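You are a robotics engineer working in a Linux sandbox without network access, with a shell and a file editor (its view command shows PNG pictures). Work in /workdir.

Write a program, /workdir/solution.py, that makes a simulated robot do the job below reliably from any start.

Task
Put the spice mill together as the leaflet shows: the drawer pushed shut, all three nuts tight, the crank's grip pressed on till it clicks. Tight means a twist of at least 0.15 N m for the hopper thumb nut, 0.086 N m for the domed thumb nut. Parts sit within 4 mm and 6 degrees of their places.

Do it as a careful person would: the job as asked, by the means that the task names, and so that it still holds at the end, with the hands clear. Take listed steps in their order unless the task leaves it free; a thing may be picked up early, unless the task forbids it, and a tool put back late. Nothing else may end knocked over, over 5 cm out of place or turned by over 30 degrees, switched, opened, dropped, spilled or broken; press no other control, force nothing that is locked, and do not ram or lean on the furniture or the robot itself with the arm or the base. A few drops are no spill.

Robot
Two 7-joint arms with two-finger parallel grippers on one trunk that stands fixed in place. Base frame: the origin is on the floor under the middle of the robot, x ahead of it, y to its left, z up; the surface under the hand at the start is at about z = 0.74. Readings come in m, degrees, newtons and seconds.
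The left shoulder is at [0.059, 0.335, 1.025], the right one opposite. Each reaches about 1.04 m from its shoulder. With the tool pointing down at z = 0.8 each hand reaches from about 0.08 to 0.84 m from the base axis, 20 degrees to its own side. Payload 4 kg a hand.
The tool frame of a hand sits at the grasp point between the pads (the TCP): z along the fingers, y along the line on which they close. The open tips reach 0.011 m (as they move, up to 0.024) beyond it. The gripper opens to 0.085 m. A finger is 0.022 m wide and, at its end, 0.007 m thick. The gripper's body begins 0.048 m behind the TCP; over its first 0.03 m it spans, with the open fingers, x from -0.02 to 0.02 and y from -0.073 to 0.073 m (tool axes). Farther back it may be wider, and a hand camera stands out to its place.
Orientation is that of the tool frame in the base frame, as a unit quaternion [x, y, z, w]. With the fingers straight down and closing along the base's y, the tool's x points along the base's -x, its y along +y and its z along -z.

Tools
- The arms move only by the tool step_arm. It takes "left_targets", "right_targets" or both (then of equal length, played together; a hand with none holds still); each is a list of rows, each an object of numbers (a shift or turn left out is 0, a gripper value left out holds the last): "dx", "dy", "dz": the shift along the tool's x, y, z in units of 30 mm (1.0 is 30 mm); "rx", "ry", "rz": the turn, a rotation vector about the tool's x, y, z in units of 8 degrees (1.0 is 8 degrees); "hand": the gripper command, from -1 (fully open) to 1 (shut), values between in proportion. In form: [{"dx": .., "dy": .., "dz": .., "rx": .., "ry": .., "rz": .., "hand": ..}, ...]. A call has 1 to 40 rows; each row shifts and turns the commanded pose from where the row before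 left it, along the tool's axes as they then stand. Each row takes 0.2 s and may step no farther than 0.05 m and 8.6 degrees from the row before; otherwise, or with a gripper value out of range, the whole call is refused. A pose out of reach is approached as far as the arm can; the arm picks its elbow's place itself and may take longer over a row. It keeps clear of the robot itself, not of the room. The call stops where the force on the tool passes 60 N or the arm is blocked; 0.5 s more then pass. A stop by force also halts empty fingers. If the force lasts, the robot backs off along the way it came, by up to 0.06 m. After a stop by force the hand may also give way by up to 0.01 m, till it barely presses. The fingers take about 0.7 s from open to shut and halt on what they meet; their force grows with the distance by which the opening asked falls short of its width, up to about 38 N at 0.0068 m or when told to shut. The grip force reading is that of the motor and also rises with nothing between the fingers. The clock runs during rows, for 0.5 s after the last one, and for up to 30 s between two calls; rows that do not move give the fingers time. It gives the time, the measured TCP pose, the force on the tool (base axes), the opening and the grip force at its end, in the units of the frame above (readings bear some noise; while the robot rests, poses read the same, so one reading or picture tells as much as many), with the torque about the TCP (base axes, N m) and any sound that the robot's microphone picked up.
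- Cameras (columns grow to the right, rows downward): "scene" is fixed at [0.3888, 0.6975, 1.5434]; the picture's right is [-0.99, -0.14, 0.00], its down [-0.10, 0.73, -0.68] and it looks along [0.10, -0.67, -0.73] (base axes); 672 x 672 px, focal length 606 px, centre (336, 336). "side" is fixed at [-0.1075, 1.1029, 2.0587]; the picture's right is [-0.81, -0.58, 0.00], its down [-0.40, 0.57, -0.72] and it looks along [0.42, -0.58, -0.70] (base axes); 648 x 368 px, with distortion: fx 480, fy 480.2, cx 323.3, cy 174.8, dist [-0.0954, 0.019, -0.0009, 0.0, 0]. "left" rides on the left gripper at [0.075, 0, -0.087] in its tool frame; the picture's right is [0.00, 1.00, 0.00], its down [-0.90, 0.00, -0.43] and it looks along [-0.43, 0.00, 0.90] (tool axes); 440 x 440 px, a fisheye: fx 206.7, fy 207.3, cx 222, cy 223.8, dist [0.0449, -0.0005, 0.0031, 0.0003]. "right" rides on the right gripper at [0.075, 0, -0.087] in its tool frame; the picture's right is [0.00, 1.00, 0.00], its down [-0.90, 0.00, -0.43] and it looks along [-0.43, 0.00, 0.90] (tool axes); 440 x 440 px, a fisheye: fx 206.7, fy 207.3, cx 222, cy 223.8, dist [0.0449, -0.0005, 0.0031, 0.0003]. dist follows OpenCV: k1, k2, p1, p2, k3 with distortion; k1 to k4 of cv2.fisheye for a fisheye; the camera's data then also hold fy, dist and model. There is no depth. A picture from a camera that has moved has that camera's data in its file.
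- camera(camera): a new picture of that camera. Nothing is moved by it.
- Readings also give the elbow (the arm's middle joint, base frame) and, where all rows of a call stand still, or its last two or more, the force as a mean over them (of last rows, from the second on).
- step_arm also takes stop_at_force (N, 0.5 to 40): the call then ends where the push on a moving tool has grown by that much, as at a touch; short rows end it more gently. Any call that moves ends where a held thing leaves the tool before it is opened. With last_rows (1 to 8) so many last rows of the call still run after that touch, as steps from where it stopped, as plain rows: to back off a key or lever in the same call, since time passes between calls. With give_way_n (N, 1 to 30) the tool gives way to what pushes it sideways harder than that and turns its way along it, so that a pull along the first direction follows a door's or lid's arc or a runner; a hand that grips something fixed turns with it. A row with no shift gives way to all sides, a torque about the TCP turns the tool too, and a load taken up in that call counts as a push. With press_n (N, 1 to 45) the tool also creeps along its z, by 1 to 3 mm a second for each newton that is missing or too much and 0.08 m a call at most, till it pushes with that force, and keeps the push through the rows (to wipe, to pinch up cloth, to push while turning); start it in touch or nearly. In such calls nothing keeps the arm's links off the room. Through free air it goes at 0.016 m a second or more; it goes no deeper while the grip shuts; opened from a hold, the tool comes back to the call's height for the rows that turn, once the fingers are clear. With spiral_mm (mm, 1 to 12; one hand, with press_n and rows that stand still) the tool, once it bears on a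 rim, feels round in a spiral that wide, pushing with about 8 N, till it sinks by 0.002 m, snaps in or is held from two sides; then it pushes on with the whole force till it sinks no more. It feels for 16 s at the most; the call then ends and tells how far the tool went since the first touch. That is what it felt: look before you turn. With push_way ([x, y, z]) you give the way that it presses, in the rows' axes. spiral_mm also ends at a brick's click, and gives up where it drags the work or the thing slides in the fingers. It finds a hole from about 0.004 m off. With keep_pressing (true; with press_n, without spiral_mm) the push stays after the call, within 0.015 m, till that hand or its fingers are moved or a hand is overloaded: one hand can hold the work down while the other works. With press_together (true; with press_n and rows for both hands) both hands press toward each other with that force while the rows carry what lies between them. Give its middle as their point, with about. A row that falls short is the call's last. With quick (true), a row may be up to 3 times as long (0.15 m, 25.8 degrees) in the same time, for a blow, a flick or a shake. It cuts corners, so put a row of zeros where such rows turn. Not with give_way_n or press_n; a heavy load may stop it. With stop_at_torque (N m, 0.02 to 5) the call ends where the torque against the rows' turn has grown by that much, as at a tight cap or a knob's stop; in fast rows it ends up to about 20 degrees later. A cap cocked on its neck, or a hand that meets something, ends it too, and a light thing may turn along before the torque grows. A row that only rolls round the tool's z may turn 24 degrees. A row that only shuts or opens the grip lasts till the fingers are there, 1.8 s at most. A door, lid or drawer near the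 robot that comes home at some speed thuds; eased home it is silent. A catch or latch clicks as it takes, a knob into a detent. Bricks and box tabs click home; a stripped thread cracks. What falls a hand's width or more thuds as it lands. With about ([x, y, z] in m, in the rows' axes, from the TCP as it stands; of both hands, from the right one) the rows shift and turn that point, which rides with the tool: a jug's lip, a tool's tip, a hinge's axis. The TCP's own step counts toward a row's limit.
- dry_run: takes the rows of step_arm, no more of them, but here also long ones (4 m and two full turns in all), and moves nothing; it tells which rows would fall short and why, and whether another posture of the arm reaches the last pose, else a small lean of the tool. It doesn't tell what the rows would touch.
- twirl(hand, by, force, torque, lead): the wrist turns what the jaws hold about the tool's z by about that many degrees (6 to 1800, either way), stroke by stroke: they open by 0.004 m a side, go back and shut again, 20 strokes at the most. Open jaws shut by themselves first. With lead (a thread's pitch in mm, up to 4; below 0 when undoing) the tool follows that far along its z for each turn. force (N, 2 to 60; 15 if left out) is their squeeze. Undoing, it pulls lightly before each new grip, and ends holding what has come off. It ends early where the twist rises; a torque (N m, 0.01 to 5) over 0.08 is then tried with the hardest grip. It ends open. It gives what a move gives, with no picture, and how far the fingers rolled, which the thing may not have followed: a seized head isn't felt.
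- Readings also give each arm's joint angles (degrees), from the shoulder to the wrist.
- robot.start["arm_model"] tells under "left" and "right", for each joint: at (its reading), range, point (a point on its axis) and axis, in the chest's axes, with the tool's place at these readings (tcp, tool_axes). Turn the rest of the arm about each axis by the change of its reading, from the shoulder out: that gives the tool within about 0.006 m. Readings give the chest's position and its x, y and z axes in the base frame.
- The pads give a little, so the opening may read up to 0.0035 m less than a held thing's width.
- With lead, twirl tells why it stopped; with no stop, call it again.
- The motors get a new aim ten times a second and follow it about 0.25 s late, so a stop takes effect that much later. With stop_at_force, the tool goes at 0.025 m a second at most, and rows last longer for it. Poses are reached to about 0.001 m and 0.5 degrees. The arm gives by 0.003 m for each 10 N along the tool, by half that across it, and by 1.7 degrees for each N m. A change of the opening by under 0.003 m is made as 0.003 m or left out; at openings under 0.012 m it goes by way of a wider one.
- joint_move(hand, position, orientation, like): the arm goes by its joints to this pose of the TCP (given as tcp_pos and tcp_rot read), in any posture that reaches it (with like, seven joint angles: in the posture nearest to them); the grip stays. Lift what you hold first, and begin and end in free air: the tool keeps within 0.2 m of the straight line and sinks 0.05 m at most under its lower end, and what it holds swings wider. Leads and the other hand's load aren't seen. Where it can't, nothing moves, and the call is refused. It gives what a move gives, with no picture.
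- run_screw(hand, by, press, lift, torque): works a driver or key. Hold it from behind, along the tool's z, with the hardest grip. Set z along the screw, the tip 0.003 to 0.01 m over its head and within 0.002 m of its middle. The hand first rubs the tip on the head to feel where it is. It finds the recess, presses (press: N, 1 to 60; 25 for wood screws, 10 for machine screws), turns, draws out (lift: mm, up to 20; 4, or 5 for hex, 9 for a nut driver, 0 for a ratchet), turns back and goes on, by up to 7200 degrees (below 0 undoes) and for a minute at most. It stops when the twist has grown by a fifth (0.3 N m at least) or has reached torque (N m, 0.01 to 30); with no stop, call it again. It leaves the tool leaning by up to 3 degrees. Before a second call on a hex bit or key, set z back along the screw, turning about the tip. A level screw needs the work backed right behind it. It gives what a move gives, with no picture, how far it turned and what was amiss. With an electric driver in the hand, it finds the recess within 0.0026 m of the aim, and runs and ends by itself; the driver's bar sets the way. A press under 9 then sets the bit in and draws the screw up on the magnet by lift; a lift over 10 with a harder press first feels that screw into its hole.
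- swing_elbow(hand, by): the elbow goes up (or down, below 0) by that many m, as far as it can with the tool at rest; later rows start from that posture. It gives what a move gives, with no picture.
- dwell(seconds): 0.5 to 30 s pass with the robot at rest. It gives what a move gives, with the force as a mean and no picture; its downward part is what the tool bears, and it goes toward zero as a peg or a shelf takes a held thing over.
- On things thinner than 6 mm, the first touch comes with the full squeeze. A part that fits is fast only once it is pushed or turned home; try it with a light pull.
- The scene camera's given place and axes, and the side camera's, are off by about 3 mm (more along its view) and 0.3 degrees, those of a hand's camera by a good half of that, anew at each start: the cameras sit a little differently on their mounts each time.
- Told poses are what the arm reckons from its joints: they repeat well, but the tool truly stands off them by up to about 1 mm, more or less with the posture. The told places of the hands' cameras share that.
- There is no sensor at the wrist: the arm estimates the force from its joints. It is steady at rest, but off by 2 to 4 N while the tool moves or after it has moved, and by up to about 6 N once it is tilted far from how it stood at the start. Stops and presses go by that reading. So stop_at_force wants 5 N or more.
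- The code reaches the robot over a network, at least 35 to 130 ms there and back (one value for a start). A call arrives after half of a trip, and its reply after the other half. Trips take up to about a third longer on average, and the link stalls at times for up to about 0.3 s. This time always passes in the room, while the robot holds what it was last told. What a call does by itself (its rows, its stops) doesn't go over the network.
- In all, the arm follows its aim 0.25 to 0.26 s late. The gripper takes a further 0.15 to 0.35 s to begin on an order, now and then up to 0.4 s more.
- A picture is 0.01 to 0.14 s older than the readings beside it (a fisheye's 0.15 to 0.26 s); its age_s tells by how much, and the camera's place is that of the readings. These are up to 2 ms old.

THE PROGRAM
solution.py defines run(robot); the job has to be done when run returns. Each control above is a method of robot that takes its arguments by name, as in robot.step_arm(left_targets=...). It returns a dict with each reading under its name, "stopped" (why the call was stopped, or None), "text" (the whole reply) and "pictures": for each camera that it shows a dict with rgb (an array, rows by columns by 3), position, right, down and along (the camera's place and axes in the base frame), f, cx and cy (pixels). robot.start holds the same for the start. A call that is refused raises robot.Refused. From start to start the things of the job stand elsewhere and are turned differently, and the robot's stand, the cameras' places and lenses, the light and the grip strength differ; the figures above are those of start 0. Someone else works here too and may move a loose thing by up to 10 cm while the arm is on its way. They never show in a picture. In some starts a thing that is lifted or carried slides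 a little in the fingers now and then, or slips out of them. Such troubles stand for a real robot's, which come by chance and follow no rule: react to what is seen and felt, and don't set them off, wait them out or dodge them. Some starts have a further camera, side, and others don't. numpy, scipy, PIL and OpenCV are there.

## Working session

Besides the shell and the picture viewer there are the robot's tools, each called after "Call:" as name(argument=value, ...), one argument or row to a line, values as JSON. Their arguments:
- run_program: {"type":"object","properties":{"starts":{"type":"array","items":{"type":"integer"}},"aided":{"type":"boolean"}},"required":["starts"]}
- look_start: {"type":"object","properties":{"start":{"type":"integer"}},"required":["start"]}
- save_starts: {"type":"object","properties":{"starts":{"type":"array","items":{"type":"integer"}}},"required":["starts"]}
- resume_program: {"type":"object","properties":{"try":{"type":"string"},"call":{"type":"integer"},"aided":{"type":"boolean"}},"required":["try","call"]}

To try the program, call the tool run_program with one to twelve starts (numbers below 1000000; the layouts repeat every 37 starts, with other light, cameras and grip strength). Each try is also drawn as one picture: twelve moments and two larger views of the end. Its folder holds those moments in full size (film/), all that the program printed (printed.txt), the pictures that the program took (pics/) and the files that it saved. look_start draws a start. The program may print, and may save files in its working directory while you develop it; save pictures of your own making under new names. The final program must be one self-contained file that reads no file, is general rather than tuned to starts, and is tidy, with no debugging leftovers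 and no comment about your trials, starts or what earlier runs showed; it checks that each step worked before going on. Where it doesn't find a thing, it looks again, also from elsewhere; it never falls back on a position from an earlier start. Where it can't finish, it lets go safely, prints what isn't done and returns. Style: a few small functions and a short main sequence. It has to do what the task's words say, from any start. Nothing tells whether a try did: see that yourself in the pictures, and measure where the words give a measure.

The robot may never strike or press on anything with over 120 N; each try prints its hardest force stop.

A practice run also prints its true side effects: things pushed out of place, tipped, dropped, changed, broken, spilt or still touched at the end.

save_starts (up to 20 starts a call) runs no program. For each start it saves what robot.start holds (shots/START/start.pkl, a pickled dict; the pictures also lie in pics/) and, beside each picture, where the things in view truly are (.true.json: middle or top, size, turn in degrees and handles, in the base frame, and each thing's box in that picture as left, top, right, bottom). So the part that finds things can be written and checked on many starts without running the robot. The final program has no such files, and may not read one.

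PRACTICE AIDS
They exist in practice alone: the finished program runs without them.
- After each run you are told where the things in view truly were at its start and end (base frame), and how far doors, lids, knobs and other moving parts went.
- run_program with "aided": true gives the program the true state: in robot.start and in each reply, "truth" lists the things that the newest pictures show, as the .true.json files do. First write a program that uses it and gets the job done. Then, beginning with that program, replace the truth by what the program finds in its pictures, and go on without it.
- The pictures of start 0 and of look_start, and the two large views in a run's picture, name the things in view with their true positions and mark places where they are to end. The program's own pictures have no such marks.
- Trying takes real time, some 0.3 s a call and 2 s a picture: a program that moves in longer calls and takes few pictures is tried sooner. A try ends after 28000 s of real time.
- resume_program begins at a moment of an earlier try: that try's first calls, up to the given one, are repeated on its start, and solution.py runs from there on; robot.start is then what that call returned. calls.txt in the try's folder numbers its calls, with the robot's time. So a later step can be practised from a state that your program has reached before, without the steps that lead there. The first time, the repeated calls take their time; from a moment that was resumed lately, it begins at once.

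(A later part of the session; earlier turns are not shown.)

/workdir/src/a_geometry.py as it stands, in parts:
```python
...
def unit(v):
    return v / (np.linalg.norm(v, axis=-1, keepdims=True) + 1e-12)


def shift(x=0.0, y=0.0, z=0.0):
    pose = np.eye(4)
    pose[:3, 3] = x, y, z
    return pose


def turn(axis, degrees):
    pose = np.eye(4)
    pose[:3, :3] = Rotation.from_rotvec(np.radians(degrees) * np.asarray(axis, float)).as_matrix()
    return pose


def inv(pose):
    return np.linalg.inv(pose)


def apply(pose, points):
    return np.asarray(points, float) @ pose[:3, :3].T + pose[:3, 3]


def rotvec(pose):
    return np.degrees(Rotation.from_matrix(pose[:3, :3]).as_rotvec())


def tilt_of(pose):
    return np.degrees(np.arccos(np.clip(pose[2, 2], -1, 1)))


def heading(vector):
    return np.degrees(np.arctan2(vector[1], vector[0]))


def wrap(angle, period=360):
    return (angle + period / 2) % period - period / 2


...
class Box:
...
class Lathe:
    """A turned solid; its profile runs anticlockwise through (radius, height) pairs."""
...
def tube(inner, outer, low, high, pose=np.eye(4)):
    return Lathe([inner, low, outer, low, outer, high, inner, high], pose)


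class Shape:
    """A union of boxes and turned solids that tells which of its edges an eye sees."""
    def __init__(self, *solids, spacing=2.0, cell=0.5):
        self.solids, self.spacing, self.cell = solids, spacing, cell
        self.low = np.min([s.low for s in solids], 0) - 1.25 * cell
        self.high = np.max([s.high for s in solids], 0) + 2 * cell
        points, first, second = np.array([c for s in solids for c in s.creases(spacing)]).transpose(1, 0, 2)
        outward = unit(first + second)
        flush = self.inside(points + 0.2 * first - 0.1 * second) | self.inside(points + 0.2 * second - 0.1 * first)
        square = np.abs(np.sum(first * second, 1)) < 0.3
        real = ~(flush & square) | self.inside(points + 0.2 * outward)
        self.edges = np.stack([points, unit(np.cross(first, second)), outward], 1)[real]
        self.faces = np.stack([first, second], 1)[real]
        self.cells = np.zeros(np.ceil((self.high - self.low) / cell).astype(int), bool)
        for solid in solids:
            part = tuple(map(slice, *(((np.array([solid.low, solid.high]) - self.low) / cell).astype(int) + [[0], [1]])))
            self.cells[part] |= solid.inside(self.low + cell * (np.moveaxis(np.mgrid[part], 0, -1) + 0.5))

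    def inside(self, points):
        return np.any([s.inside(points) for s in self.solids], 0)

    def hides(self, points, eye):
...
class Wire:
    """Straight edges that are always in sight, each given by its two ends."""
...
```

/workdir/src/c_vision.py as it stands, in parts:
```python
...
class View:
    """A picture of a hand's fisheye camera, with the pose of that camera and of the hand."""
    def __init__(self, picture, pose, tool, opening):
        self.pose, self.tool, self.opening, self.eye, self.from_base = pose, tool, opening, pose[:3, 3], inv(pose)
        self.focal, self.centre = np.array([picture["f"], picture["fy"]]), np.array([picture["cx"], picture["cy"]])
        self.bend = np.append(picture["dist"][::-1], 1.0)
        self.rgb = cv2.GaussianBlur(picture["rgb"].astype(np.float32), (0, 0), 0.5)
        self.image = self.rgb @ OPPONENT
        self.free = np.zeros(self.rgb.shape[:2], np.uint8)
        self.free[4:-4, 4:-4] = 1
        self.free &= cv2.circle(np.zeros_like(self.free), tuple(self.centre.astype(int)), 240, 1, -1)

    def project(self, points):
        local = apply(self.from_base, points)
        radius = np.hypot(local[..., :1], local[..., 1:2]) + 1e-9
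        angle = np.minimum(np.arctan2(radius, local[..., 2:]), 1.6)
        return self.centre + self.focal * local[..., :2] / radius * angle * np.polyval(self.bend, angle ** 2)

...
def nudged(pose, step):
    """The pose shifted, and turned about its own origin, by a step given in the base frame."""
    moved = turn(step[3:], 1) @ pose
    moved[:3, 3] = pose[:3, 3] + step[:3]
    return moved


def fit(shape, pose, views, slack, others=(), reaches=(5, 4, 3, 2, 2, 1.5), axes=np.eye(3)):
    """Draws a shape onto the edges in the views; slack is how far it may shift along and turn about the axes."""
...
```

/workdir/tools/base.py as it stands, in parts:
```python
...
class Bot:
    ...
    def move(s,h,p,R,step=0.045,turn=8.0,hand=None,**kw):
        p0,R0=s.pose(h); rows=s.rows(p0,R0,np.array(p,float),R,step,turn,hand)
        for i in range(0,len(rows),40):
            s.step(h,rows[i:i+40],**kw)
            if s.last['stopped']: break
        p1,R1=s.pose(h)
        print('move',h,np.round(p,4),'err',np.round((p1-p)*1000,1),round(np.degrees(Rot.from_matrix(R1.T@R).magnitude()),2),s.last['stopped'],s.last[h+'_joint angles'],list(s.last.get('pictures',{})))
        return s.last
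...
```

```bash
cd /workdir; cat > src/b_parts.py <<'E'


# ---------------------------------------------------------------- the things on the table

TABLE_TOP, BOARD_TOP = 740.0, 752.0
FLOOR, DECK, STUD, STUD_TOP, CRANK_SEAT, CRANK_PIN = 10.0, 66.0, 56.0, 84.0, 62.0, 85.0


def square(half, low, high):
    return Box((-half, half), (-half, half), (low, high))


def rod(radius, low, high, pose=np.eye(4)):
    return Lathe([0, low, radius, low, radius, high, 0, high], pose)


def pair(x, y, z):
    """A box and its mirror image across x = 0."""
    return Box(x, y, z), Box((-x[1], -x[0]), y, z)


class Thing:
    """Something on the table. Its own z axis points up when it stands on its foot, which is at z = 0."""

    def __init__(self, name, shape, tilts=(0,), period=0):
        self.name, self.shape, self.tilts, self.period = name, shape, tilts, period
        self.middle = (shape.low + shape.high) / 2
        self.pose = None
        self.mounted = False


def make_things():
    case = Shape(square(69.8, 0, 9.6), square(69.8, 56.3, 65.5), *pair((47.5, 60), (-58.5, 58.5), (9.6, 56.3)),
                 Box((-47.5, 47.5), (46, 58.5), (9.6, 56.3)), tube(22, 26, 65.5, 71.5),
                 rod(3, 65.5, STUD_TOP, shift(STUD, STUD)), rod(3, 65.5, STUD_TOP, shift(-STUD, -STUD)),
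                 spacing=3, cell=1)
    drawer = Shape(*pair((41, 46), (-52, 52), (0, 43.4)), Box((-41, 41), (-52, -47), (0, 43.4)),
                   Box((-41, 41), (47, 52), (0, 43.4)), Box((-41, 41), (-47, 47), (0, 5)),
                   Lathe([0, 0, 3, 0, 3, 8, 9, 10, 9, 16, 6, 18, 0, 18], shift(0, -52, 23.5) @ turn(X, 90)),
                   spacing=3, cell=1)
    spindle = Shape(Lathe([0, 0, 13.7, 0, 13.7, 2.6, 5, 18.6, 5, CRANK_SEAT, 0, CRANK_SEAT]),
                    square(3.5, CRANK_SEAT, 73), rod(3, 73, 85), spacing=1.5)
    hopper = Shape(Lathe([26.7, 0, 30, 0, 30, 14, 41, 48, 38, 48, 26.7, 12]), tube(5.8, 11, 40, 54),
                   *pair((9, 38), (-4.8, 4.8), (46, 49.7)), *pair((29, 75), (-7.8, 7.8), (0, 3.8)),
                   tube(3.7, 10.3, 0, 3.8, shift(79.2)), tube(3.7, 10.3, 0, 3.8, shift(-79.2)), cell=0.7)
    crank = Shape(*pair((4, 11), (-11, 11), (0, 11.8)), Box((-4, 4), (-11, -4), (0, 11.8)),
                  Box((-4, 4), (4, 11), (0, 11.8)), Box((11, 79), (-6.6, 6.6), (0, 6)),
                  rod(10, 0, 6, shift(CRANK_PIN)), rod(2.8, 6, 19.3, shift(CRANK_PIN)), spacing=1.5)
    nut = Shape(Lathe([2.8, 0, 7, 0, 7, 5.3, 11, 5.3, 11, 17, 2.8, 17]), spacing=1.5)
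    dome = Shape(Lathe([3, 0, 12, 0, 12, 12, 10.5, 12, 9, 17.3, 3.6, 21, 0, 21, 0, 12, 3, 12]), spacing=1.5)
    grip = Shape(Lathe([3, 0, 8.8, 0, 8.8, 15, 12.8, 19.6, 13.7, 28.8, 11.9, 31.6, 6.4, 36, 0, 36, 0, 14, 3, 14]),
                 spacing=1.5)
    things = [Thing("board", Shape(Box((-165, 165), (-300, 300), (0, 12)), spacing=5, cell=2), period=180),
              Thing("leaflet", Shape(Box((0, 4), (-210, 210), (0, 326)), spacing=6, cell=2), (36,), 360),
              Thing("case", case, period=360), Thing("drawer", drawer, (0, 9), 360),
              Thing("hopper", hopper, (0, 15), 180), Thing("crank", crank, period=360),
              Thing("spindle", spindle, (0, 98, 70, 55)), Thing("ring", Shape(tube(15, 21, 0, 15.5)), (0, 25)),
              Thing("grip", grip, (80, 0, 137, 180)), Thing("domed nut", dome, (0, 90, 120, 153)),
              Thing("first nut", nut, (0, 90, 180)), Thing("second nut", nut, (0, 90, 180))]
    return {thing.name: thing for thing in things}


# ---------------------------------------------------------------- the hand

FULL_OPENING = 85.0
DOWN = turn(Y, 180)
CAMERA_MOUNT = shift(75, 0, -87.3) @ turn(Y, -25.46) @ turn(Z, 90)
PAD_EDGES = np.array([[-11, 42.93, -24.3, -11, 42.93, 5.7], [-6, 43, 11.06, 6, 43, 11.06],
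                      [11, 44.5, 7.44, 11, 48, 7.44], [11, 49.52, -24.3, 11, 49.52, 5.7],
                      [11, 44.32, -24.3, 11, 44.32, 5.7], [11, 44.5, -26.86, 11, 48.5, -26.86]]).reshape(-1, 2, 3)
OPEN_PADS = Wire(np.concatenate([PAD_EDGES, PAD_EDGES * [1, -1, 1]]), 1.0)
CORNERS = np.array(list(itertools.product((0, 1), repeat=3)))


def tip_reach(opening):
    """How far the fingertips stand beyond the TCP."""
    return np.sqrt(57 ** 2 - (opening / 2 - 6) ** 2) - 32.8


def hand_boxes(opening):
    """The half of the hand at y > 0 as boxes (low and high corner): finger, links, palm, wrist and fittings."""
    y, z = opening / 2, tip_reach(opening)
    return np.array([[-11, y, z - 10, 11, y + 7.5, z], [-11, y, z - 38, 11, y + 13, z - 10],
                     [-15, y + 2, z - 50, 15, y + 26, z - 35], [-20, y, z - 68, 20, min(73, y + 45), z - 50],
                     [-20, 0, -100, 20, 44, -48], [-20, 0, -100, 20, 73, z - 68], [-40, 0, -200, 40, 40, -100],
                     [-47, 0, -370, 47, 47, -200], [-58, 0, -124, -37, 20, -82], [37, 0, -125, 99, 15, -81],
                     [38, 0, -182, 86, 47, -129]]).reshape(-1, 2, 3)


def box_corners(boxes):
    corners = boxes[:, CORNERS, np.arange(3)]
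    return np.concatenate([corners, corners * [1, -1, 1]])
E
python3 - <<'E'
import re
s=open('/workdir/src/a_geometry.py').read()
s=s.replace('''(np.moveaxis(np.mgrid[part], 0, -1) + 0.5))
''','''(np.moveaxis(np.mgrid[part], 0, -1) + 0.5))
        skin = self.low + cell * (np.argwhere(self.cells & ~ndimage.binary_erosion(self.cells)) + 0.5)
        _, sparse = np.unique(np.floor(skin / (1.5 * spacing)), axis=0, return_index=True)
        self.skin = np.concatenate([skin[sparse], points])
''')
open('/workdir/src/a_geometry.py','w').write(s)
s=open('/workdir/src/c_vision.py').read()
s=s.replace('''240, 1, -1)
''','''240, 1, -1)
        for corners in box_corners(hand_boxes(opening)[:6]).astype(float):
            frame = (corners[:, None] + np.linspace(0, 1, 5)[:, None, None, None] * (corners - corners[:, None]))
            cv2.fillConvexPoly(self.free, cv2.convexHull(self.project(apply(tool, frame.reshape(-1, 3))).astype(np.int32)), 0)
''')
open('/workdir/src/c_vision.py','w').write(s)
E
cat > src/d_arm.py <<'E'


# ---------------------------------------------------------------- the arms

class Trouble(Exception):
    """A step went wrong, so that it has to be tried afresh."""


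class Chain:
    """The joints of one arm, to tell beforehand what it reaches."""

    def __init__(self, start, name):
        model, chest = start["arm_model"][name], np.array(start["chest axes"]).T
        origin = 1000 * np.array(start["chest position"])
        self.rest, self.limits = np.array(model["at"]), np.array(model["range"])
        self.points = 1000 * np.array(model["point"]) @ chest.T + origin
        self.axes = unit(np.array(model["axis"])) @ chest.T
        self.tool = shift(*(1000 * chest @ model["tcp"] + origin))
        self.tool[:3, :3] = Rotation.from_matrix(chest @ np.array(model["tool_axes"]).T).as_matrix()

    def forward(self, joints):
        pose, points, axes = np.eye(4), [], []
        turns = Rotation.from_rotvec(self.axes * np.radians(joints - self.rest)[:, None]).as_matrix()
        for point, axis, rotation in zip(self.points, self.axes, turns):
            points.append(apply(pose, point))
            axes.append(pose[:3, :3] @ axis)
            pose[:3, 3] += pose[:3, :3] @ (point - rotation @ point)
            pose[:3, :3] = pose[:3, :3] @ rotation
        return pose @ self.tool, np.array(points), np.array(axes)

    def solve(self, goal):
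        """Joint angles with the elbow up that reach goal, or None."""
        if not 260 < np.linalg.norm(apply(goal, -310 * Z) - self.points[1]) < 725:
            return None
        joints = self.rest.copy()
        for _ in range(50):
            pose, points, axes = self.forward(joints)
            error = np.r_[goal[:3, 3] - pose[:3, 3], 5 * rotvec(goal @ inv(pose)), 0.2 * (self.rest[2] - joints[2])]
            slopes = np.vstack([np.radians(np.cross(axes, pose[:3, 3] - points)).T, 5 * axes.T, 0.2 * np.eye(7)[2]])
            step = np.linalg.solve(slopes.T @ slopes + 0.003 * np.eye(7), slopes.T @ error)
            joints += step * min(1, 25 / (np.abs(step).max() + 1e-9))
            joints[6] = wrap(joints[6])
            joints[:6] = np.clip(joints[:6], self.limits[:6, 0] + 4, self.limits[:6, 1] - 4)
            if np.abs(step).max() < 0.05:
                break
        return joints if np.linalg.norm(error[:6]) < 2 and abs(joints[6]) < 165 else None


def lean_and_yaw(tool):
    """Splits a hand's orientation into its lean from straight down (a rotation vector) and its yaw."""
    swing = unit(np.cross(-Z, tool[:3, 2])) * (180 - tilt_of(tool))
    return np.r_[swing, heading(-(turn(swing, -1) @ tool)[:3, 0])]


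class Arm:
    def __init__(self, robot, name, bench):
        self.robot, self.name, self.bench = robot, name, bench
        self.chain, self.side = Chain(robot.start, name), 1 if name == "left" else -1
        self.mount, self.held, self.in_hand = CAMERA_MOUNT, None, None
        self.read(robot.start)
        self.aim = self.pose

    def read(self, reply):
        self.reply, self.stopped = reply, reply["stopped"]
        self.pose = shift(*1000 * np.array(reply[self.name + "_tcp_pos"]))
        self.pose[:3, :3] = Rotation.from_quat(reply[self.name + "_tcp_rot"]).as_matrix()
        self.opening, self.joints = 1000 * reply[self.name + "_grip_width"], reply[self.name + "_joint angles"]

    def rows(self, poses):
        steps = [inv(a) @ b for a, b in zip([self.aim, *poses], poses)]
        rows = [dict(zip(("dx", "dy", "dz", "rx", "ry", "rz"), np.r_[s[:3, 3] / 30, rotvec(s) / 8].tolist())) for s in steps]
        return {self.name + "_targets": rows}

    def follow(self, poses, **options):
        """Moves through the poses; tells whether the hand got to the last one without a stop."""
        for first in range(0, len(poses), 40):
            self.read(self.robot.step_arm(**self.rows(poses[first:first + 40]), **options))
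            self.aim = poses[first:first + 40][-1]
            miss = inv(self.aim) @ self.pose
            if self.stopped or "press_n" in options or np.linalg.norm(np.r_[miss[:3, 3], rotvec(miss)]) > 3:
                self.aim = self.pose
                self.check_load()
                return False
        return True

    def line(self, goal, pace=25, **options):
        """Moves straight to goal, by pace mm a row."""
        step = np.r_[goal[:3, 3] - self.aim[:3, 3], rotvec(goal @ inv(self.aim))]
        count = int(max(np.linalg.norm(step[:3]) / pace, np.linalg.norm(step[3:]) / min(8, pace))) + 1
        return self.follow([nudged(self.aim, step * (k + 1) / count) for k in range(count)], **options)

    def rise(self, height, pace=25, **options):
        return self.line(shift(z=height) @ self.aim, pace, **options)

    def settle(self, goal, like=None):
        """Goes to goal by the joints, which is more exact than a straight move."""
        self.read(self.robot.joint_move(hand=self.name, position=(goal[:3, 3] / 1000).tolist(),
                                        orientation=Rotation.from_matrix(goal[:3, :3]).as_quat().tolist(),
                                        like=list(map(float, self.joints if like is None else like))))
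        self.aim = self.pose if self.stopped else goal
        self.check_load()
        if self.stopped:
            raise Trouble(f"the {self.name} hand was stopped: {self.stopped}")

    def set_fingers(self, opening):
        self.read(self.robot.step_arm(**{self.name + "_targets": [{"hand": float(np.clip(1 - 2 * opening / FULL_OPENING, -1, 1))}]}))

    def check_load(self):
        if self.held and (self.opening < 1.5 or re.search("left the|slipped out", self.stopped or "")):
            lost, self.held = self.held, None
            lost.pose = None
            raise Trouble(f"the {lost.name} slipped out of the fingers")

    def look(self):
        self.read(self.robot.camera(camera=self.name))
        picture, tool = self.reply["pictures"][self.name], np.eye(4)
        tool[:3, :3] = Rotation.from_matrix(np.stack([picture[k] for k in ("right", "down", "along")], 1)).as_matrix()
        tool = tool @ inv(CAMERA_MOUNT)
        tool[:3, 3] = self.pose[:3, 3]
        return View(picture, tool @ self.mount, tool, self.opening)

    def calibrate(self, views):
        """Learns how the camera sits on its mount from where the open pads show in the views."""
        offsets = []
        for view in views:
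            free, view.free = view.free, np.ones_like(view.free)
            offsets.append((inv(view.tool) @ fit(OPEN_PADS, view.tool, [view], [3, 3, 3, 0.01, 0.01, 0.01]))[:3, 3])
            view.free = free
        self.mount = shift(*-np.median(offsets, 0)) @ self.mount
        for view in views:
            view.place(view.tool @ self.mount)

    def route(self, goal, winding, margin):
        """Poses from here to goal, raised wherever the hand or its load would come too near something."""
        start, end = lean_and_yaw(self.aim), lean_and_yaw(goal)
        end[3] = start[3] + winding + wrap(end[3] - start[3] - winding)
        way = goal[:3, 3] - self.aim[:3, 3]
        count = int(max(np.linalg.norm(way) / 25, (np.linalg.norm((end - start)[:3]) + abs(end[3] - start[3])) / 8)) + 1
        poses, heights = [], []
        for share in np.linspace(0, 1, count + 1):
            angles = start + share * (end - start)
            poses.append(shift(*self.aim[:3, 3] + share * way) @ turn(angles[:3], 1) @ turn(Z, angles[3]) @ DOWN)
            clear = (h for h in range(0, 300, 10) if self.clearance(shift(z=h) @ poses[-1]) >= margin)
            heights.append(poses[-1][2, 3] + (next(clear, 300) if 0 < share < 1 else 0))
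        heights = np.minimum(np.maximum.accumulate(heights), np.maximum.accumulate(heights[::-1])[::-1])
        path = [self.aim]
        for pose, level in zip(poses[1:], np.maximum(heights[:-1], heights[1:])):
            if level - min(pose[2, 3], path[-1][2, 3]) > abs(way[2]) / count + 1:
                path += self.column(path[-1], level)[:-1]
            path += [shift(z=max(level, path[-1][2, 3]) - pose[2, 3]) @ pose] if level > pose[2, 3] else [pose]
        return path[1:]

    def clearance(self, tool):
        return self.bench.clearance(tool, self.opening, self.held, self.in_hand if self.held else None)
E
```

```text
(no output)
```

```bash
cd /workdir && ls -la . src tools runs && cat src/a_geometry.py src/b_parts.py
```

```text
.:
total 40
drwxr-xr-x  8 agent agent 4096 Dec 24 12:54 .
drwxr-xr-x 22 root  root  4096 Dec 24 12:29 ..
drwxr-xr-x  2 agent agent 4096 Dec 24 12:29 pics
drwxr-xr-x  8 agent agent 4096 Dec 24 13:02 runs
drwxr-xr-x 39 agent agent 4096 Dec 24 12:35 shots
-rw-r--r--  1 agent agent 7551 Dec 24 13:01 solution.py
drwxr-xr-x  2 agent agent 4096 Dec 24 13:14 src
drwxr-xr-x  3 agent agent 4096 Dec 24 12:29 start0
drwxr-xr-x  2 agent agent 4096 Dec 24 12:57 tools

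runs:
total 32
drwxr-xr-x 8 agent agent 4096 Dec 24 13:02 .
drwxr-xr-x 8 agent agent 4096 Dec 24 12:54 ..
drwxr-xr-x 4 agent agent 4096 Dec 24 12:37 003_start24
drwxr-xr-x 4 agent agent 4096 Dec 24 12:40 004_start0
drwxr-xr-x 4 agent agent 4096 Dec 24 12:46 005_start0
drwxr-xr-x 4 agent agent 4096 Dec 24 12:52 006_start30
drwxr-xr-x 4 agent agent 4096 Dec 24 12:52 006_start35
drwxr-xr-x 4 agent agent 4096 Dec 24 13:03 007_start27

src:
total 48
drwxr-xr-x 2 agent agent 4096 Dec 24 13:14 .
drwxr-xr-x 8 agent agent 4096 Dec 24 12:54 ..
-rw-r--r-- 1 agent agent 8482 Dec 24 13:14 a_geometry.py
-rw-r--r-- 1 agent agent 5021 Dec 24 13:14 b_parts.py
-rw-r--r-- 1 agent agent 5993 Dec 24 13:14 c_vision.py
-rw-r--r-- 1 agent agent 8223 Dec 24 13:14 d_arm.py

tools:
total 40
drwxr-xr-x 2 agent agent 4096 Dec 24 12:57 .
drwxr-xr-x 8 agent agent 4096 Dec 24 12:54 ..
-rw-r--r-- 1 agent agent 5107 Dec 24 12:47 base.py
-rw-r--r-- 1 agent agent 3151 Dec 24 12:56 dev.py
-rw-r--r-- 1 agent agent 5089 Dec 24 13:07 dims.py
-rw-r--r-- 1 agent agent 1292 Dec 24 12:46 grid.py
-rw-r--r-- 1 agent agent  585 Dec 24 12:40 mont.py
-rw-r--r-- 1 agent agent  303 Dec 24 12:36 truth.py
"""Assembles the spice mill. Lengths are in mm, angles in degrees, poses are 4 x 4 matrices."""
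import itertools
import re

import cv2
import numpy as np
from scipy import ndimage
from scipy.spatial import cKDTree
from scipy.spatial.transform import Rotation

# ---------------------------------------------------------------- poses

X, Y, Z = np.eye(3)


def unit(v):
    return v / (np.linalg.norm(v, axis=-1, keepdims=True) + 1e-12)


def shift(x=0.0, y=0.0, z=0.0):
    pose = np.eye(4)
    pose[:3, 3] = x, y, z
    return pose


def turn(axis, degrees):
    pose = np.eye(4)
    pose[:3, :3] = Rotation.from_rotvec(np.radians(degrees) * np.asarray(axis, float)).as_matrix()
    return pose


def inv(pose):
    return np.linalg.inv(pose)


def apply(pose, points):
    return np.asarray(points, float) @ pose[:3, :3].T + pose[:3, 3]


def rotvec(pose):
    return np.degrees(Rotation.from_matrix(pose[:3, :3]).as_rotvec())


def tilt_of(pose):
    return np.degrees(np.arccos(np.clip(pose[2, 2], -1, 1)))


def heading(vector):
    return np.degrees(np.arctan2(vector[1], vector[0]))


def wrap(angle, period=360):
    return (angle + period / 2) % period - period / 2


def upright(pose):
    """The pose with its z axis set vertical by the shortest turn."""
    level = turn(unit(np.cross(pose[:3, 2], Z)), tilt_of(pose)) @ pose
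    level[:3, 3] = pose[:3, 3]
    return level


# ---------------------------------------------------------------- shapes

class Box:
    bands = ()

    def __init__(self, x, y, z):
        self.low, self.high = np.array([x, y, z], float).T

    def inside(self, points):
        return np.all((points >= self.low) & (points <= self.high), -1)

    def creases(self, spacing):
        """Points on the edges, each with the normals of the two faces that meet there."""
        middle, half, axes = (self.low + self.high) / 2, (self.high - self.low) / 2, np.eye(3)
        for k, a, b in itertools.product(range(3), (-1, 1), (-1, 1)):
            count = max(1, round(2 * half[k] / spacing))
            along = (np.arange(count)[:, None] + 0.5) / count * 2 - 1
            first, second = a * axes[k - 1], b * axes[k - 2]
            for point in middle + half * (along * axes[k] + first + second):
                yield point, first, second


class Lathe:
    """A turned solid; its profile runs anticlockwise through (radius, height) pairs."""

    def __init__(self, profile, pose=np.eye(4)):
        self.profile, self.pose = np.array(profile, float).reshape(-1, 2), pose
        ends = np.roll(self.profile, -1, 0)
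        self.normals = unit(ends - self.profile) @ [[0, -1], [1, 0]]
        self.bands = [band for band in zip(self.profile, ends, self.normals) if band[2][0] > 0.1]
        r, z = self.profile[:, 0].max(), self.profile[:, 1]
        corners = apply(pose, [[-r, -r, z.min()], [r, r, z.max()]])
        self.low, self.high = corners.min(0), corners.max(0)

    def inside(self, points):
        local = apply(inv(self.pose), points)
        r, z, odd = np.hypot(local[..., 0], local[..., 1]), local[..., 2], False
        for (r0, z0), (r1, z1) in zip(self.profile, np.roll(self.profile, -1, 0)):
            if z0 != z1:
                odd = odd ^ (((z0 > z) != (z1 > z)) & (r < r0 + (z - z0) * (r1 - r0) / (z1 - z0)))
        return odd

    def creases(self, spacing):
        for (r, z), first, second in zip(self.profile, np.roll(self.normals, 1, 0), self.normals):
            count = max(10, round(2 * np.pi * r / spacing)) if r > 0 else 0
            for angle in np.linspace(0, 2 * np.pi, count, endpoint=False):
                plane = np.array([[np.cos(angle), np.sin(angle), 0], Z]) @ self.pose[:3, :3].T
                yield (r, z) @ plane + self.pose[:3, 3], first @ plane, second @ plane

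    def contour(self, eye, spacing):
        """Where the view from eye grazes the round faces: points, tangents and normals."""
        e = apply(inv(self.pose), eye)
        for start, end, normal in self.bands:
            cosine = (start[0] - normal[1] * (e[2] - start[1]) / normal[0]) / (np.hypot(e[0], e[1]) + 1e-9)
            count = max(1, round(np.hypot(*(end - start)) / spacing))
            for side in (-1, 1) if abs(cosine) < 1 else ():
                angle = np.arctan2(e[1], e[0]) + side * np.arccos(cosine)
                plane = np.array([[np.cos(angle), np.sin(angle), 0], Z]) @ self.pose[:3, :3].T
                points = (start + (np.arange(count)[:, None] + 0.5) / count * (end - start)) @ plane
                yield np.stack(np.broadcast_arrays(points + self.pose[:3, 3], unit(end - start) @ plane,
                                                   normal @ plane), 1)


def tube(inner, outer, low, high, pose=np.eye(4)):
    return Lathe([inner, low, outer, low, outer, high, inner, high], pose)


class Shape:
    """A union of boxes and turned solids that tells which of its edges an eye sees."""

    def __init__(self, *solids, spacing=2.0, cell=0.5):
        self.solids, self.spacing, self.cell = solids, spacing, cell
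        self.low = np.min([s.low for s in solids], 0) - 1.25 * cell
        self.high = np.max([s.high for s in solids], 0) + 2 * cell
        points, first, second = np.array([c for s in solids for c in s.creases(spacing)]).transpose(1, 0, 2)
        outward = unit(first + second)
        flush = self.inside(points + 0.2 * first - 0.1 * second) | self.inside(points + 0.2 * second - 0.1 * first)
        square = np.abs(np.sum(first * second, 1)) < 0.3
        real = ~(flush & square) | self.inside(points + 0.2 * outward)
        self.edges = np.stack([points, unit(np.cross(first, second)), outward], 1)[real]
        self.faces = np.stack([first, second], 1)[real]
        self.cells = np.zeros(np.ceil((self.high - self.low) / cell).astype(int), bool)
        for solid in solids:
            part = tuple(map(slice, *(((np.array([solid.low, solid.high]) - self.low) / cell).astype(int) + [[0], [1]])))
            self.cells[part] |= solid.inside(self.low + cell * (np.moveaxis(np.mgrid[part], 0, -1) + 0.5))
        skin = self.low + cell * (np.argwhere(self.cells & ~ndimage.binary_erosion(self.cells)) + 0.5)
        _, sparse = np.unique(np.floor(skin / (1.5 * spacing)), axis=0, return_index=True)
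        self.skin = np.concatenate([skin[sparse], points])

    def inside(self, points):
        return np.any([s.inside(points) for s in self.solids], 0)

    def hides(self, points, eye):
        """Which points lie behind or in this shape, seen from eye."""
        rays = eye - points
        length = np.linalg.norm(rays, axis=1, keepdims=True)
        rays = rays / length + 1e-9
        bounds = np.stack([self.low - points, self.high - points]) / rays
        near, far = np.maximum(bounds.min(0).max(1), 1.5 * self.cell), np.minimum(bounds.max(0).min(1), length[:, 0])
        hit = near < far
        if hit.any():
            steps = near[hit, None] + (far - near)[hit, None] * np.linspace(0, 1, 48) ** 1.5
            index = (points[hit, None] + steps[..., None] * rays[hit, None] - self.low) / self.cell
            index = np.clip(index.astype(int), 0, np.array(self.cells.shape) - 1)
            hit[hit] = self.cells[index[..., 0], index[..., 1], index[..., 2]].any(1)
        return hit

    def outline(self, eye):
        """The visible edge points with their tangents and outward directions, and which of them bound the shape."""
        facing = np.einsum('nkj,nj->nk', self.faces, unit(eye - self.edges[:, 0])) > 0.03
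        sharp = np.sum(self.faces[:, 0] * self.faces[:, 1], 1) < 0.75
        shown = np.where(sharp, facing.any(1), facing.sum(1) == 1)
        edges = np.concatenate([self.edges[shown]] + [
            line for s in self.solids if s.bands for line in s.contour(eye, self.spacing)])
        lifted = edges[:, 0] + 1.2 * self.cell * edges[:, 2]
        seen = ~self.hides(lifted, eye)
        buried = ~seen & self.inside(lifted)
        if buried.any():
            seen[buried] = ~self.hides(edges[buried, 0] + 3 * self.cell * unit(eye - edges[buried, 0]), eye)
        return edges[seen]


class Wire:
    """Straight edges that are always in sight, each given by its two ends."""

    def __init__(self, lines, spacing):
        self.edges = np.array([(point, unit(end - start), 0 * end) for start, end in np.array(lines, float)
                               for point in np.linspace(start, end, round(np.linalg.norm(end - start) / spacing) + 1)])

    def outline(self, eye):
        return self.edges


# ---------------------------------------------------------------- the things on the table

TABLE_TOP, BOARD_TOP = 740.0, 752.0
FLOOR, DECK, STUD, STUD_TOP, CRANK_SEAT, CRANK_PIN = 10.0, 66.0, 56.0, 84.0, 62.0, 85.0


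def square(half, low, high):
    return Box((-half, half), (-half, half), (low, high))


def rod(radius, low, high, pose=np.eye(4)):
    return Lathe([0, low, radius, low, radius, high, 0, high], pose)


def pair(x, y, z):
    """A box and its mirror image across x = 0."""
    return Box(x, y, z), Box((-x[1], -x[0]), y, z)


class Thing:
    """Something on the table. Its own z axis points up when it stands on its foot, which is at z = 0."""

    def __init__(self, name, shape, tilts=(0,), period=0):
        self.name, self.shape, self.tilts, self.period = name, shape, tilts, period
        self.middle = (shape.low + shape.high) / 2
        self.pose = None
        self.mounted = False


def make_things():
    case = Shape(square(69.8, 0, 9.6), square(69.8, 56.3, 65.5), *pair((47.5, 60), (-58.5, 58.5), (9.6, 56.3)),
                 Box((-47.5, 47.5), (46, 58.5), (9.6, 56.3)), tube(22, 26, 65.5, 71.5),
                 rod(3, 65.5, STUD_TOP, shift(STUD, STUD)), rod(3, 65.5, STUD_TOP, shift(-STUD, -STUD)),
                 spacing=3, cell=1)
    drawer = Shape(*pair((41, 46), (-52, 52), (0, 43.4)), Box((-41, 41), (-52, -47), (0, 43.4)),
                   Box((-41, 41), (47, 52), (0, 43.4)), Box((-41, 41), (-47, 47), (0, 5)),
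                   Lathe([0, 0, 3, 0, 3, 8, 9, 10, 9, 16, 6, 18, 0, 18], shift(0, -52, 23.5) @ turn(X, 90)),
                   spacing=3, cell=1)
    spindle = Shape(Lathe([0, 0, 13.7, 0, 13.7, 2.6, 5, 18.6, 5, CRANK_SEAT, 0, CRANK_SEAT]),
                    square(3.5, CRANK_SEAT, 73), rod(3, 73, 85), spacing=1.5)
    hopper = Shape(Lathe([26.7, 0, 30, 0, 30, 14, 41, 48, 38, 48, 26.7, 12]), tube(5.8, 11, 40, 54),
                   *pair((9, 38), (-4.8, 4.8), (46, 49.7)), *pair((29, 75), (-7.8, 7.8), (0, 3.8)),
                   tube(3.7, 10.3, 0, 3.8, shift(79.2)), tube(3.7, 10.3, 0, 3.8, shift(-79.2)), cell=0.7)
    crank = Shape(*pair((4, 11), (-11, 11), (0, 11.8)), Box((-4, 4), (-11, -4), (0, 11.8)),
                  Box((-4, 4), (4, 11), (0, 11.8)), Box((11, 79), (-6.6, 6.6), (0, 6)),
                  rod(10, 0, 6, shift(CRANK_PIN)), rod(2.8, 6, 19.3, shift(CRANK_PIN)), spacing=1.5)
    nut = Shape(Lathe([2.8, 0, 7, 0, 7, 5.3, 11, 5.3, 11, 17, 2.8, 17]), spacing=1.5)
    dome = Shape(Lathe([3, 0, 12, 0, 12, 12, 10.5, 12, 9, 17.3, 3.6, 21, 0, 21, 0, 12, 3, 12]), spacing=1.5)
    grip = Shape(Lathe([3, 0, 8.8, 0, 8.8, 15, 12.8, 19.6, 13.7, 28.8, 11.9, 31.6, 6.4, 36, 0, 36, 0, 14, 3, 14]),
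                 spacing=1.5)
    things = [Thing("board", Shape(Box((-165, 165), (-300, 300), (0, 12)), spacing=5, cell=2), period=180),
              Thing("leaflet", Shape(Box((0, 4), (-210, 210), (0, 326)), spacing=6, cell=2), (36,), 360),
              Thing("case", case, period=360), Thing("drawer", drawer, (0, 9), 360),
              Thing("hopper", hopper, (0, 15), 180), Thing("crank", crank, period=360),
              Thing("spindle", spindle, (0, 98, 70, 55)), Thing("ring", Shape(tube(15, 21, 0, 15.5)), (0, 25)),
              Thing("grip", grip, (80, 0, 137, 180)), Thing("domed nut", dome, (0, 90, 120, 153)),
              Thing("first nut", nut, (0, 90, 180)), Thing("second nut", nut, (0, 90, 180))]
    return {thing.name: thing for thing in things}


# ---------------------------------------------------------------- the hand

FULL_OPENING = 85.0
DOWN = turn(Y, 180)
CAMERA_MOUNT = shift(75, 0, -87.3) @ turn(Y, -25.46) @ turn(Z, 90)
PAD_EDGES = np.array([[-11, 42.93, -24.3, -11, 42.93, 5.7], [-6, 43, 11.06, 6, 43, 11.06],
                      [11, 44.5, 7.44, 11, 48, 7.44], [11, 49.52, -24.3, 11, 49.52, 5.7],
                      [11, 44.32, -24.3, 11, 44.32, 5.7], [11, 44.5, -26.86, 11, 48.5, -26.86]]).reshape(-1, 2, 3)
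OPEN_PADS = Wire(np.concatenate([PAD_EDGES, PAD_EDGES * [1, -1, 1]]), 1.0)
CORNERS = np.array(list(itertools.product((0, 1), repeat=3)))


def tip_reach(opening):
    """How far the fingertips stand beyond the TCP."""
    return np.sqrt(57 ** 2 - (opening / 2 - 6) ** 2) - 32.8


def hand_boxes(opening):
    """The half of the hand at y > 0 as boxes (low and high corner): finger, links, palm, wrist and fittings."""
    y, z = opening / 2, tip_reach(opening)
    return np.array([[-11, y, z - 10, 11, y + 7.5, z], [-11, y, z - 38, 11, y + 13, z - 10],
                     [-15, y + 2, z - 50, 15, y + 26, z - 35], [-20, y, z - 68, 20, min(73, y + 45), z - 50],
                     [-20, 0, -100, 20, 44, -48], [-20, 0, -100, 20, 73, z - 68], [-40, 0, -200, 40, 40, -100],
                     [-47, 0, -370, 47, 47, -200], [-58, 0, -124, -37, 20, -82], [37, 0, -125, 99, 15, -81],
                     [38, 0, -182, 86, 47, -129]]).reshape(-1, 2, 3)


def box_corners(boxes):
    corners = boxes[:, CORNERS, np.arange(3)]
    return np.concatenate([corners, corners * [1, -1, 1]])
```

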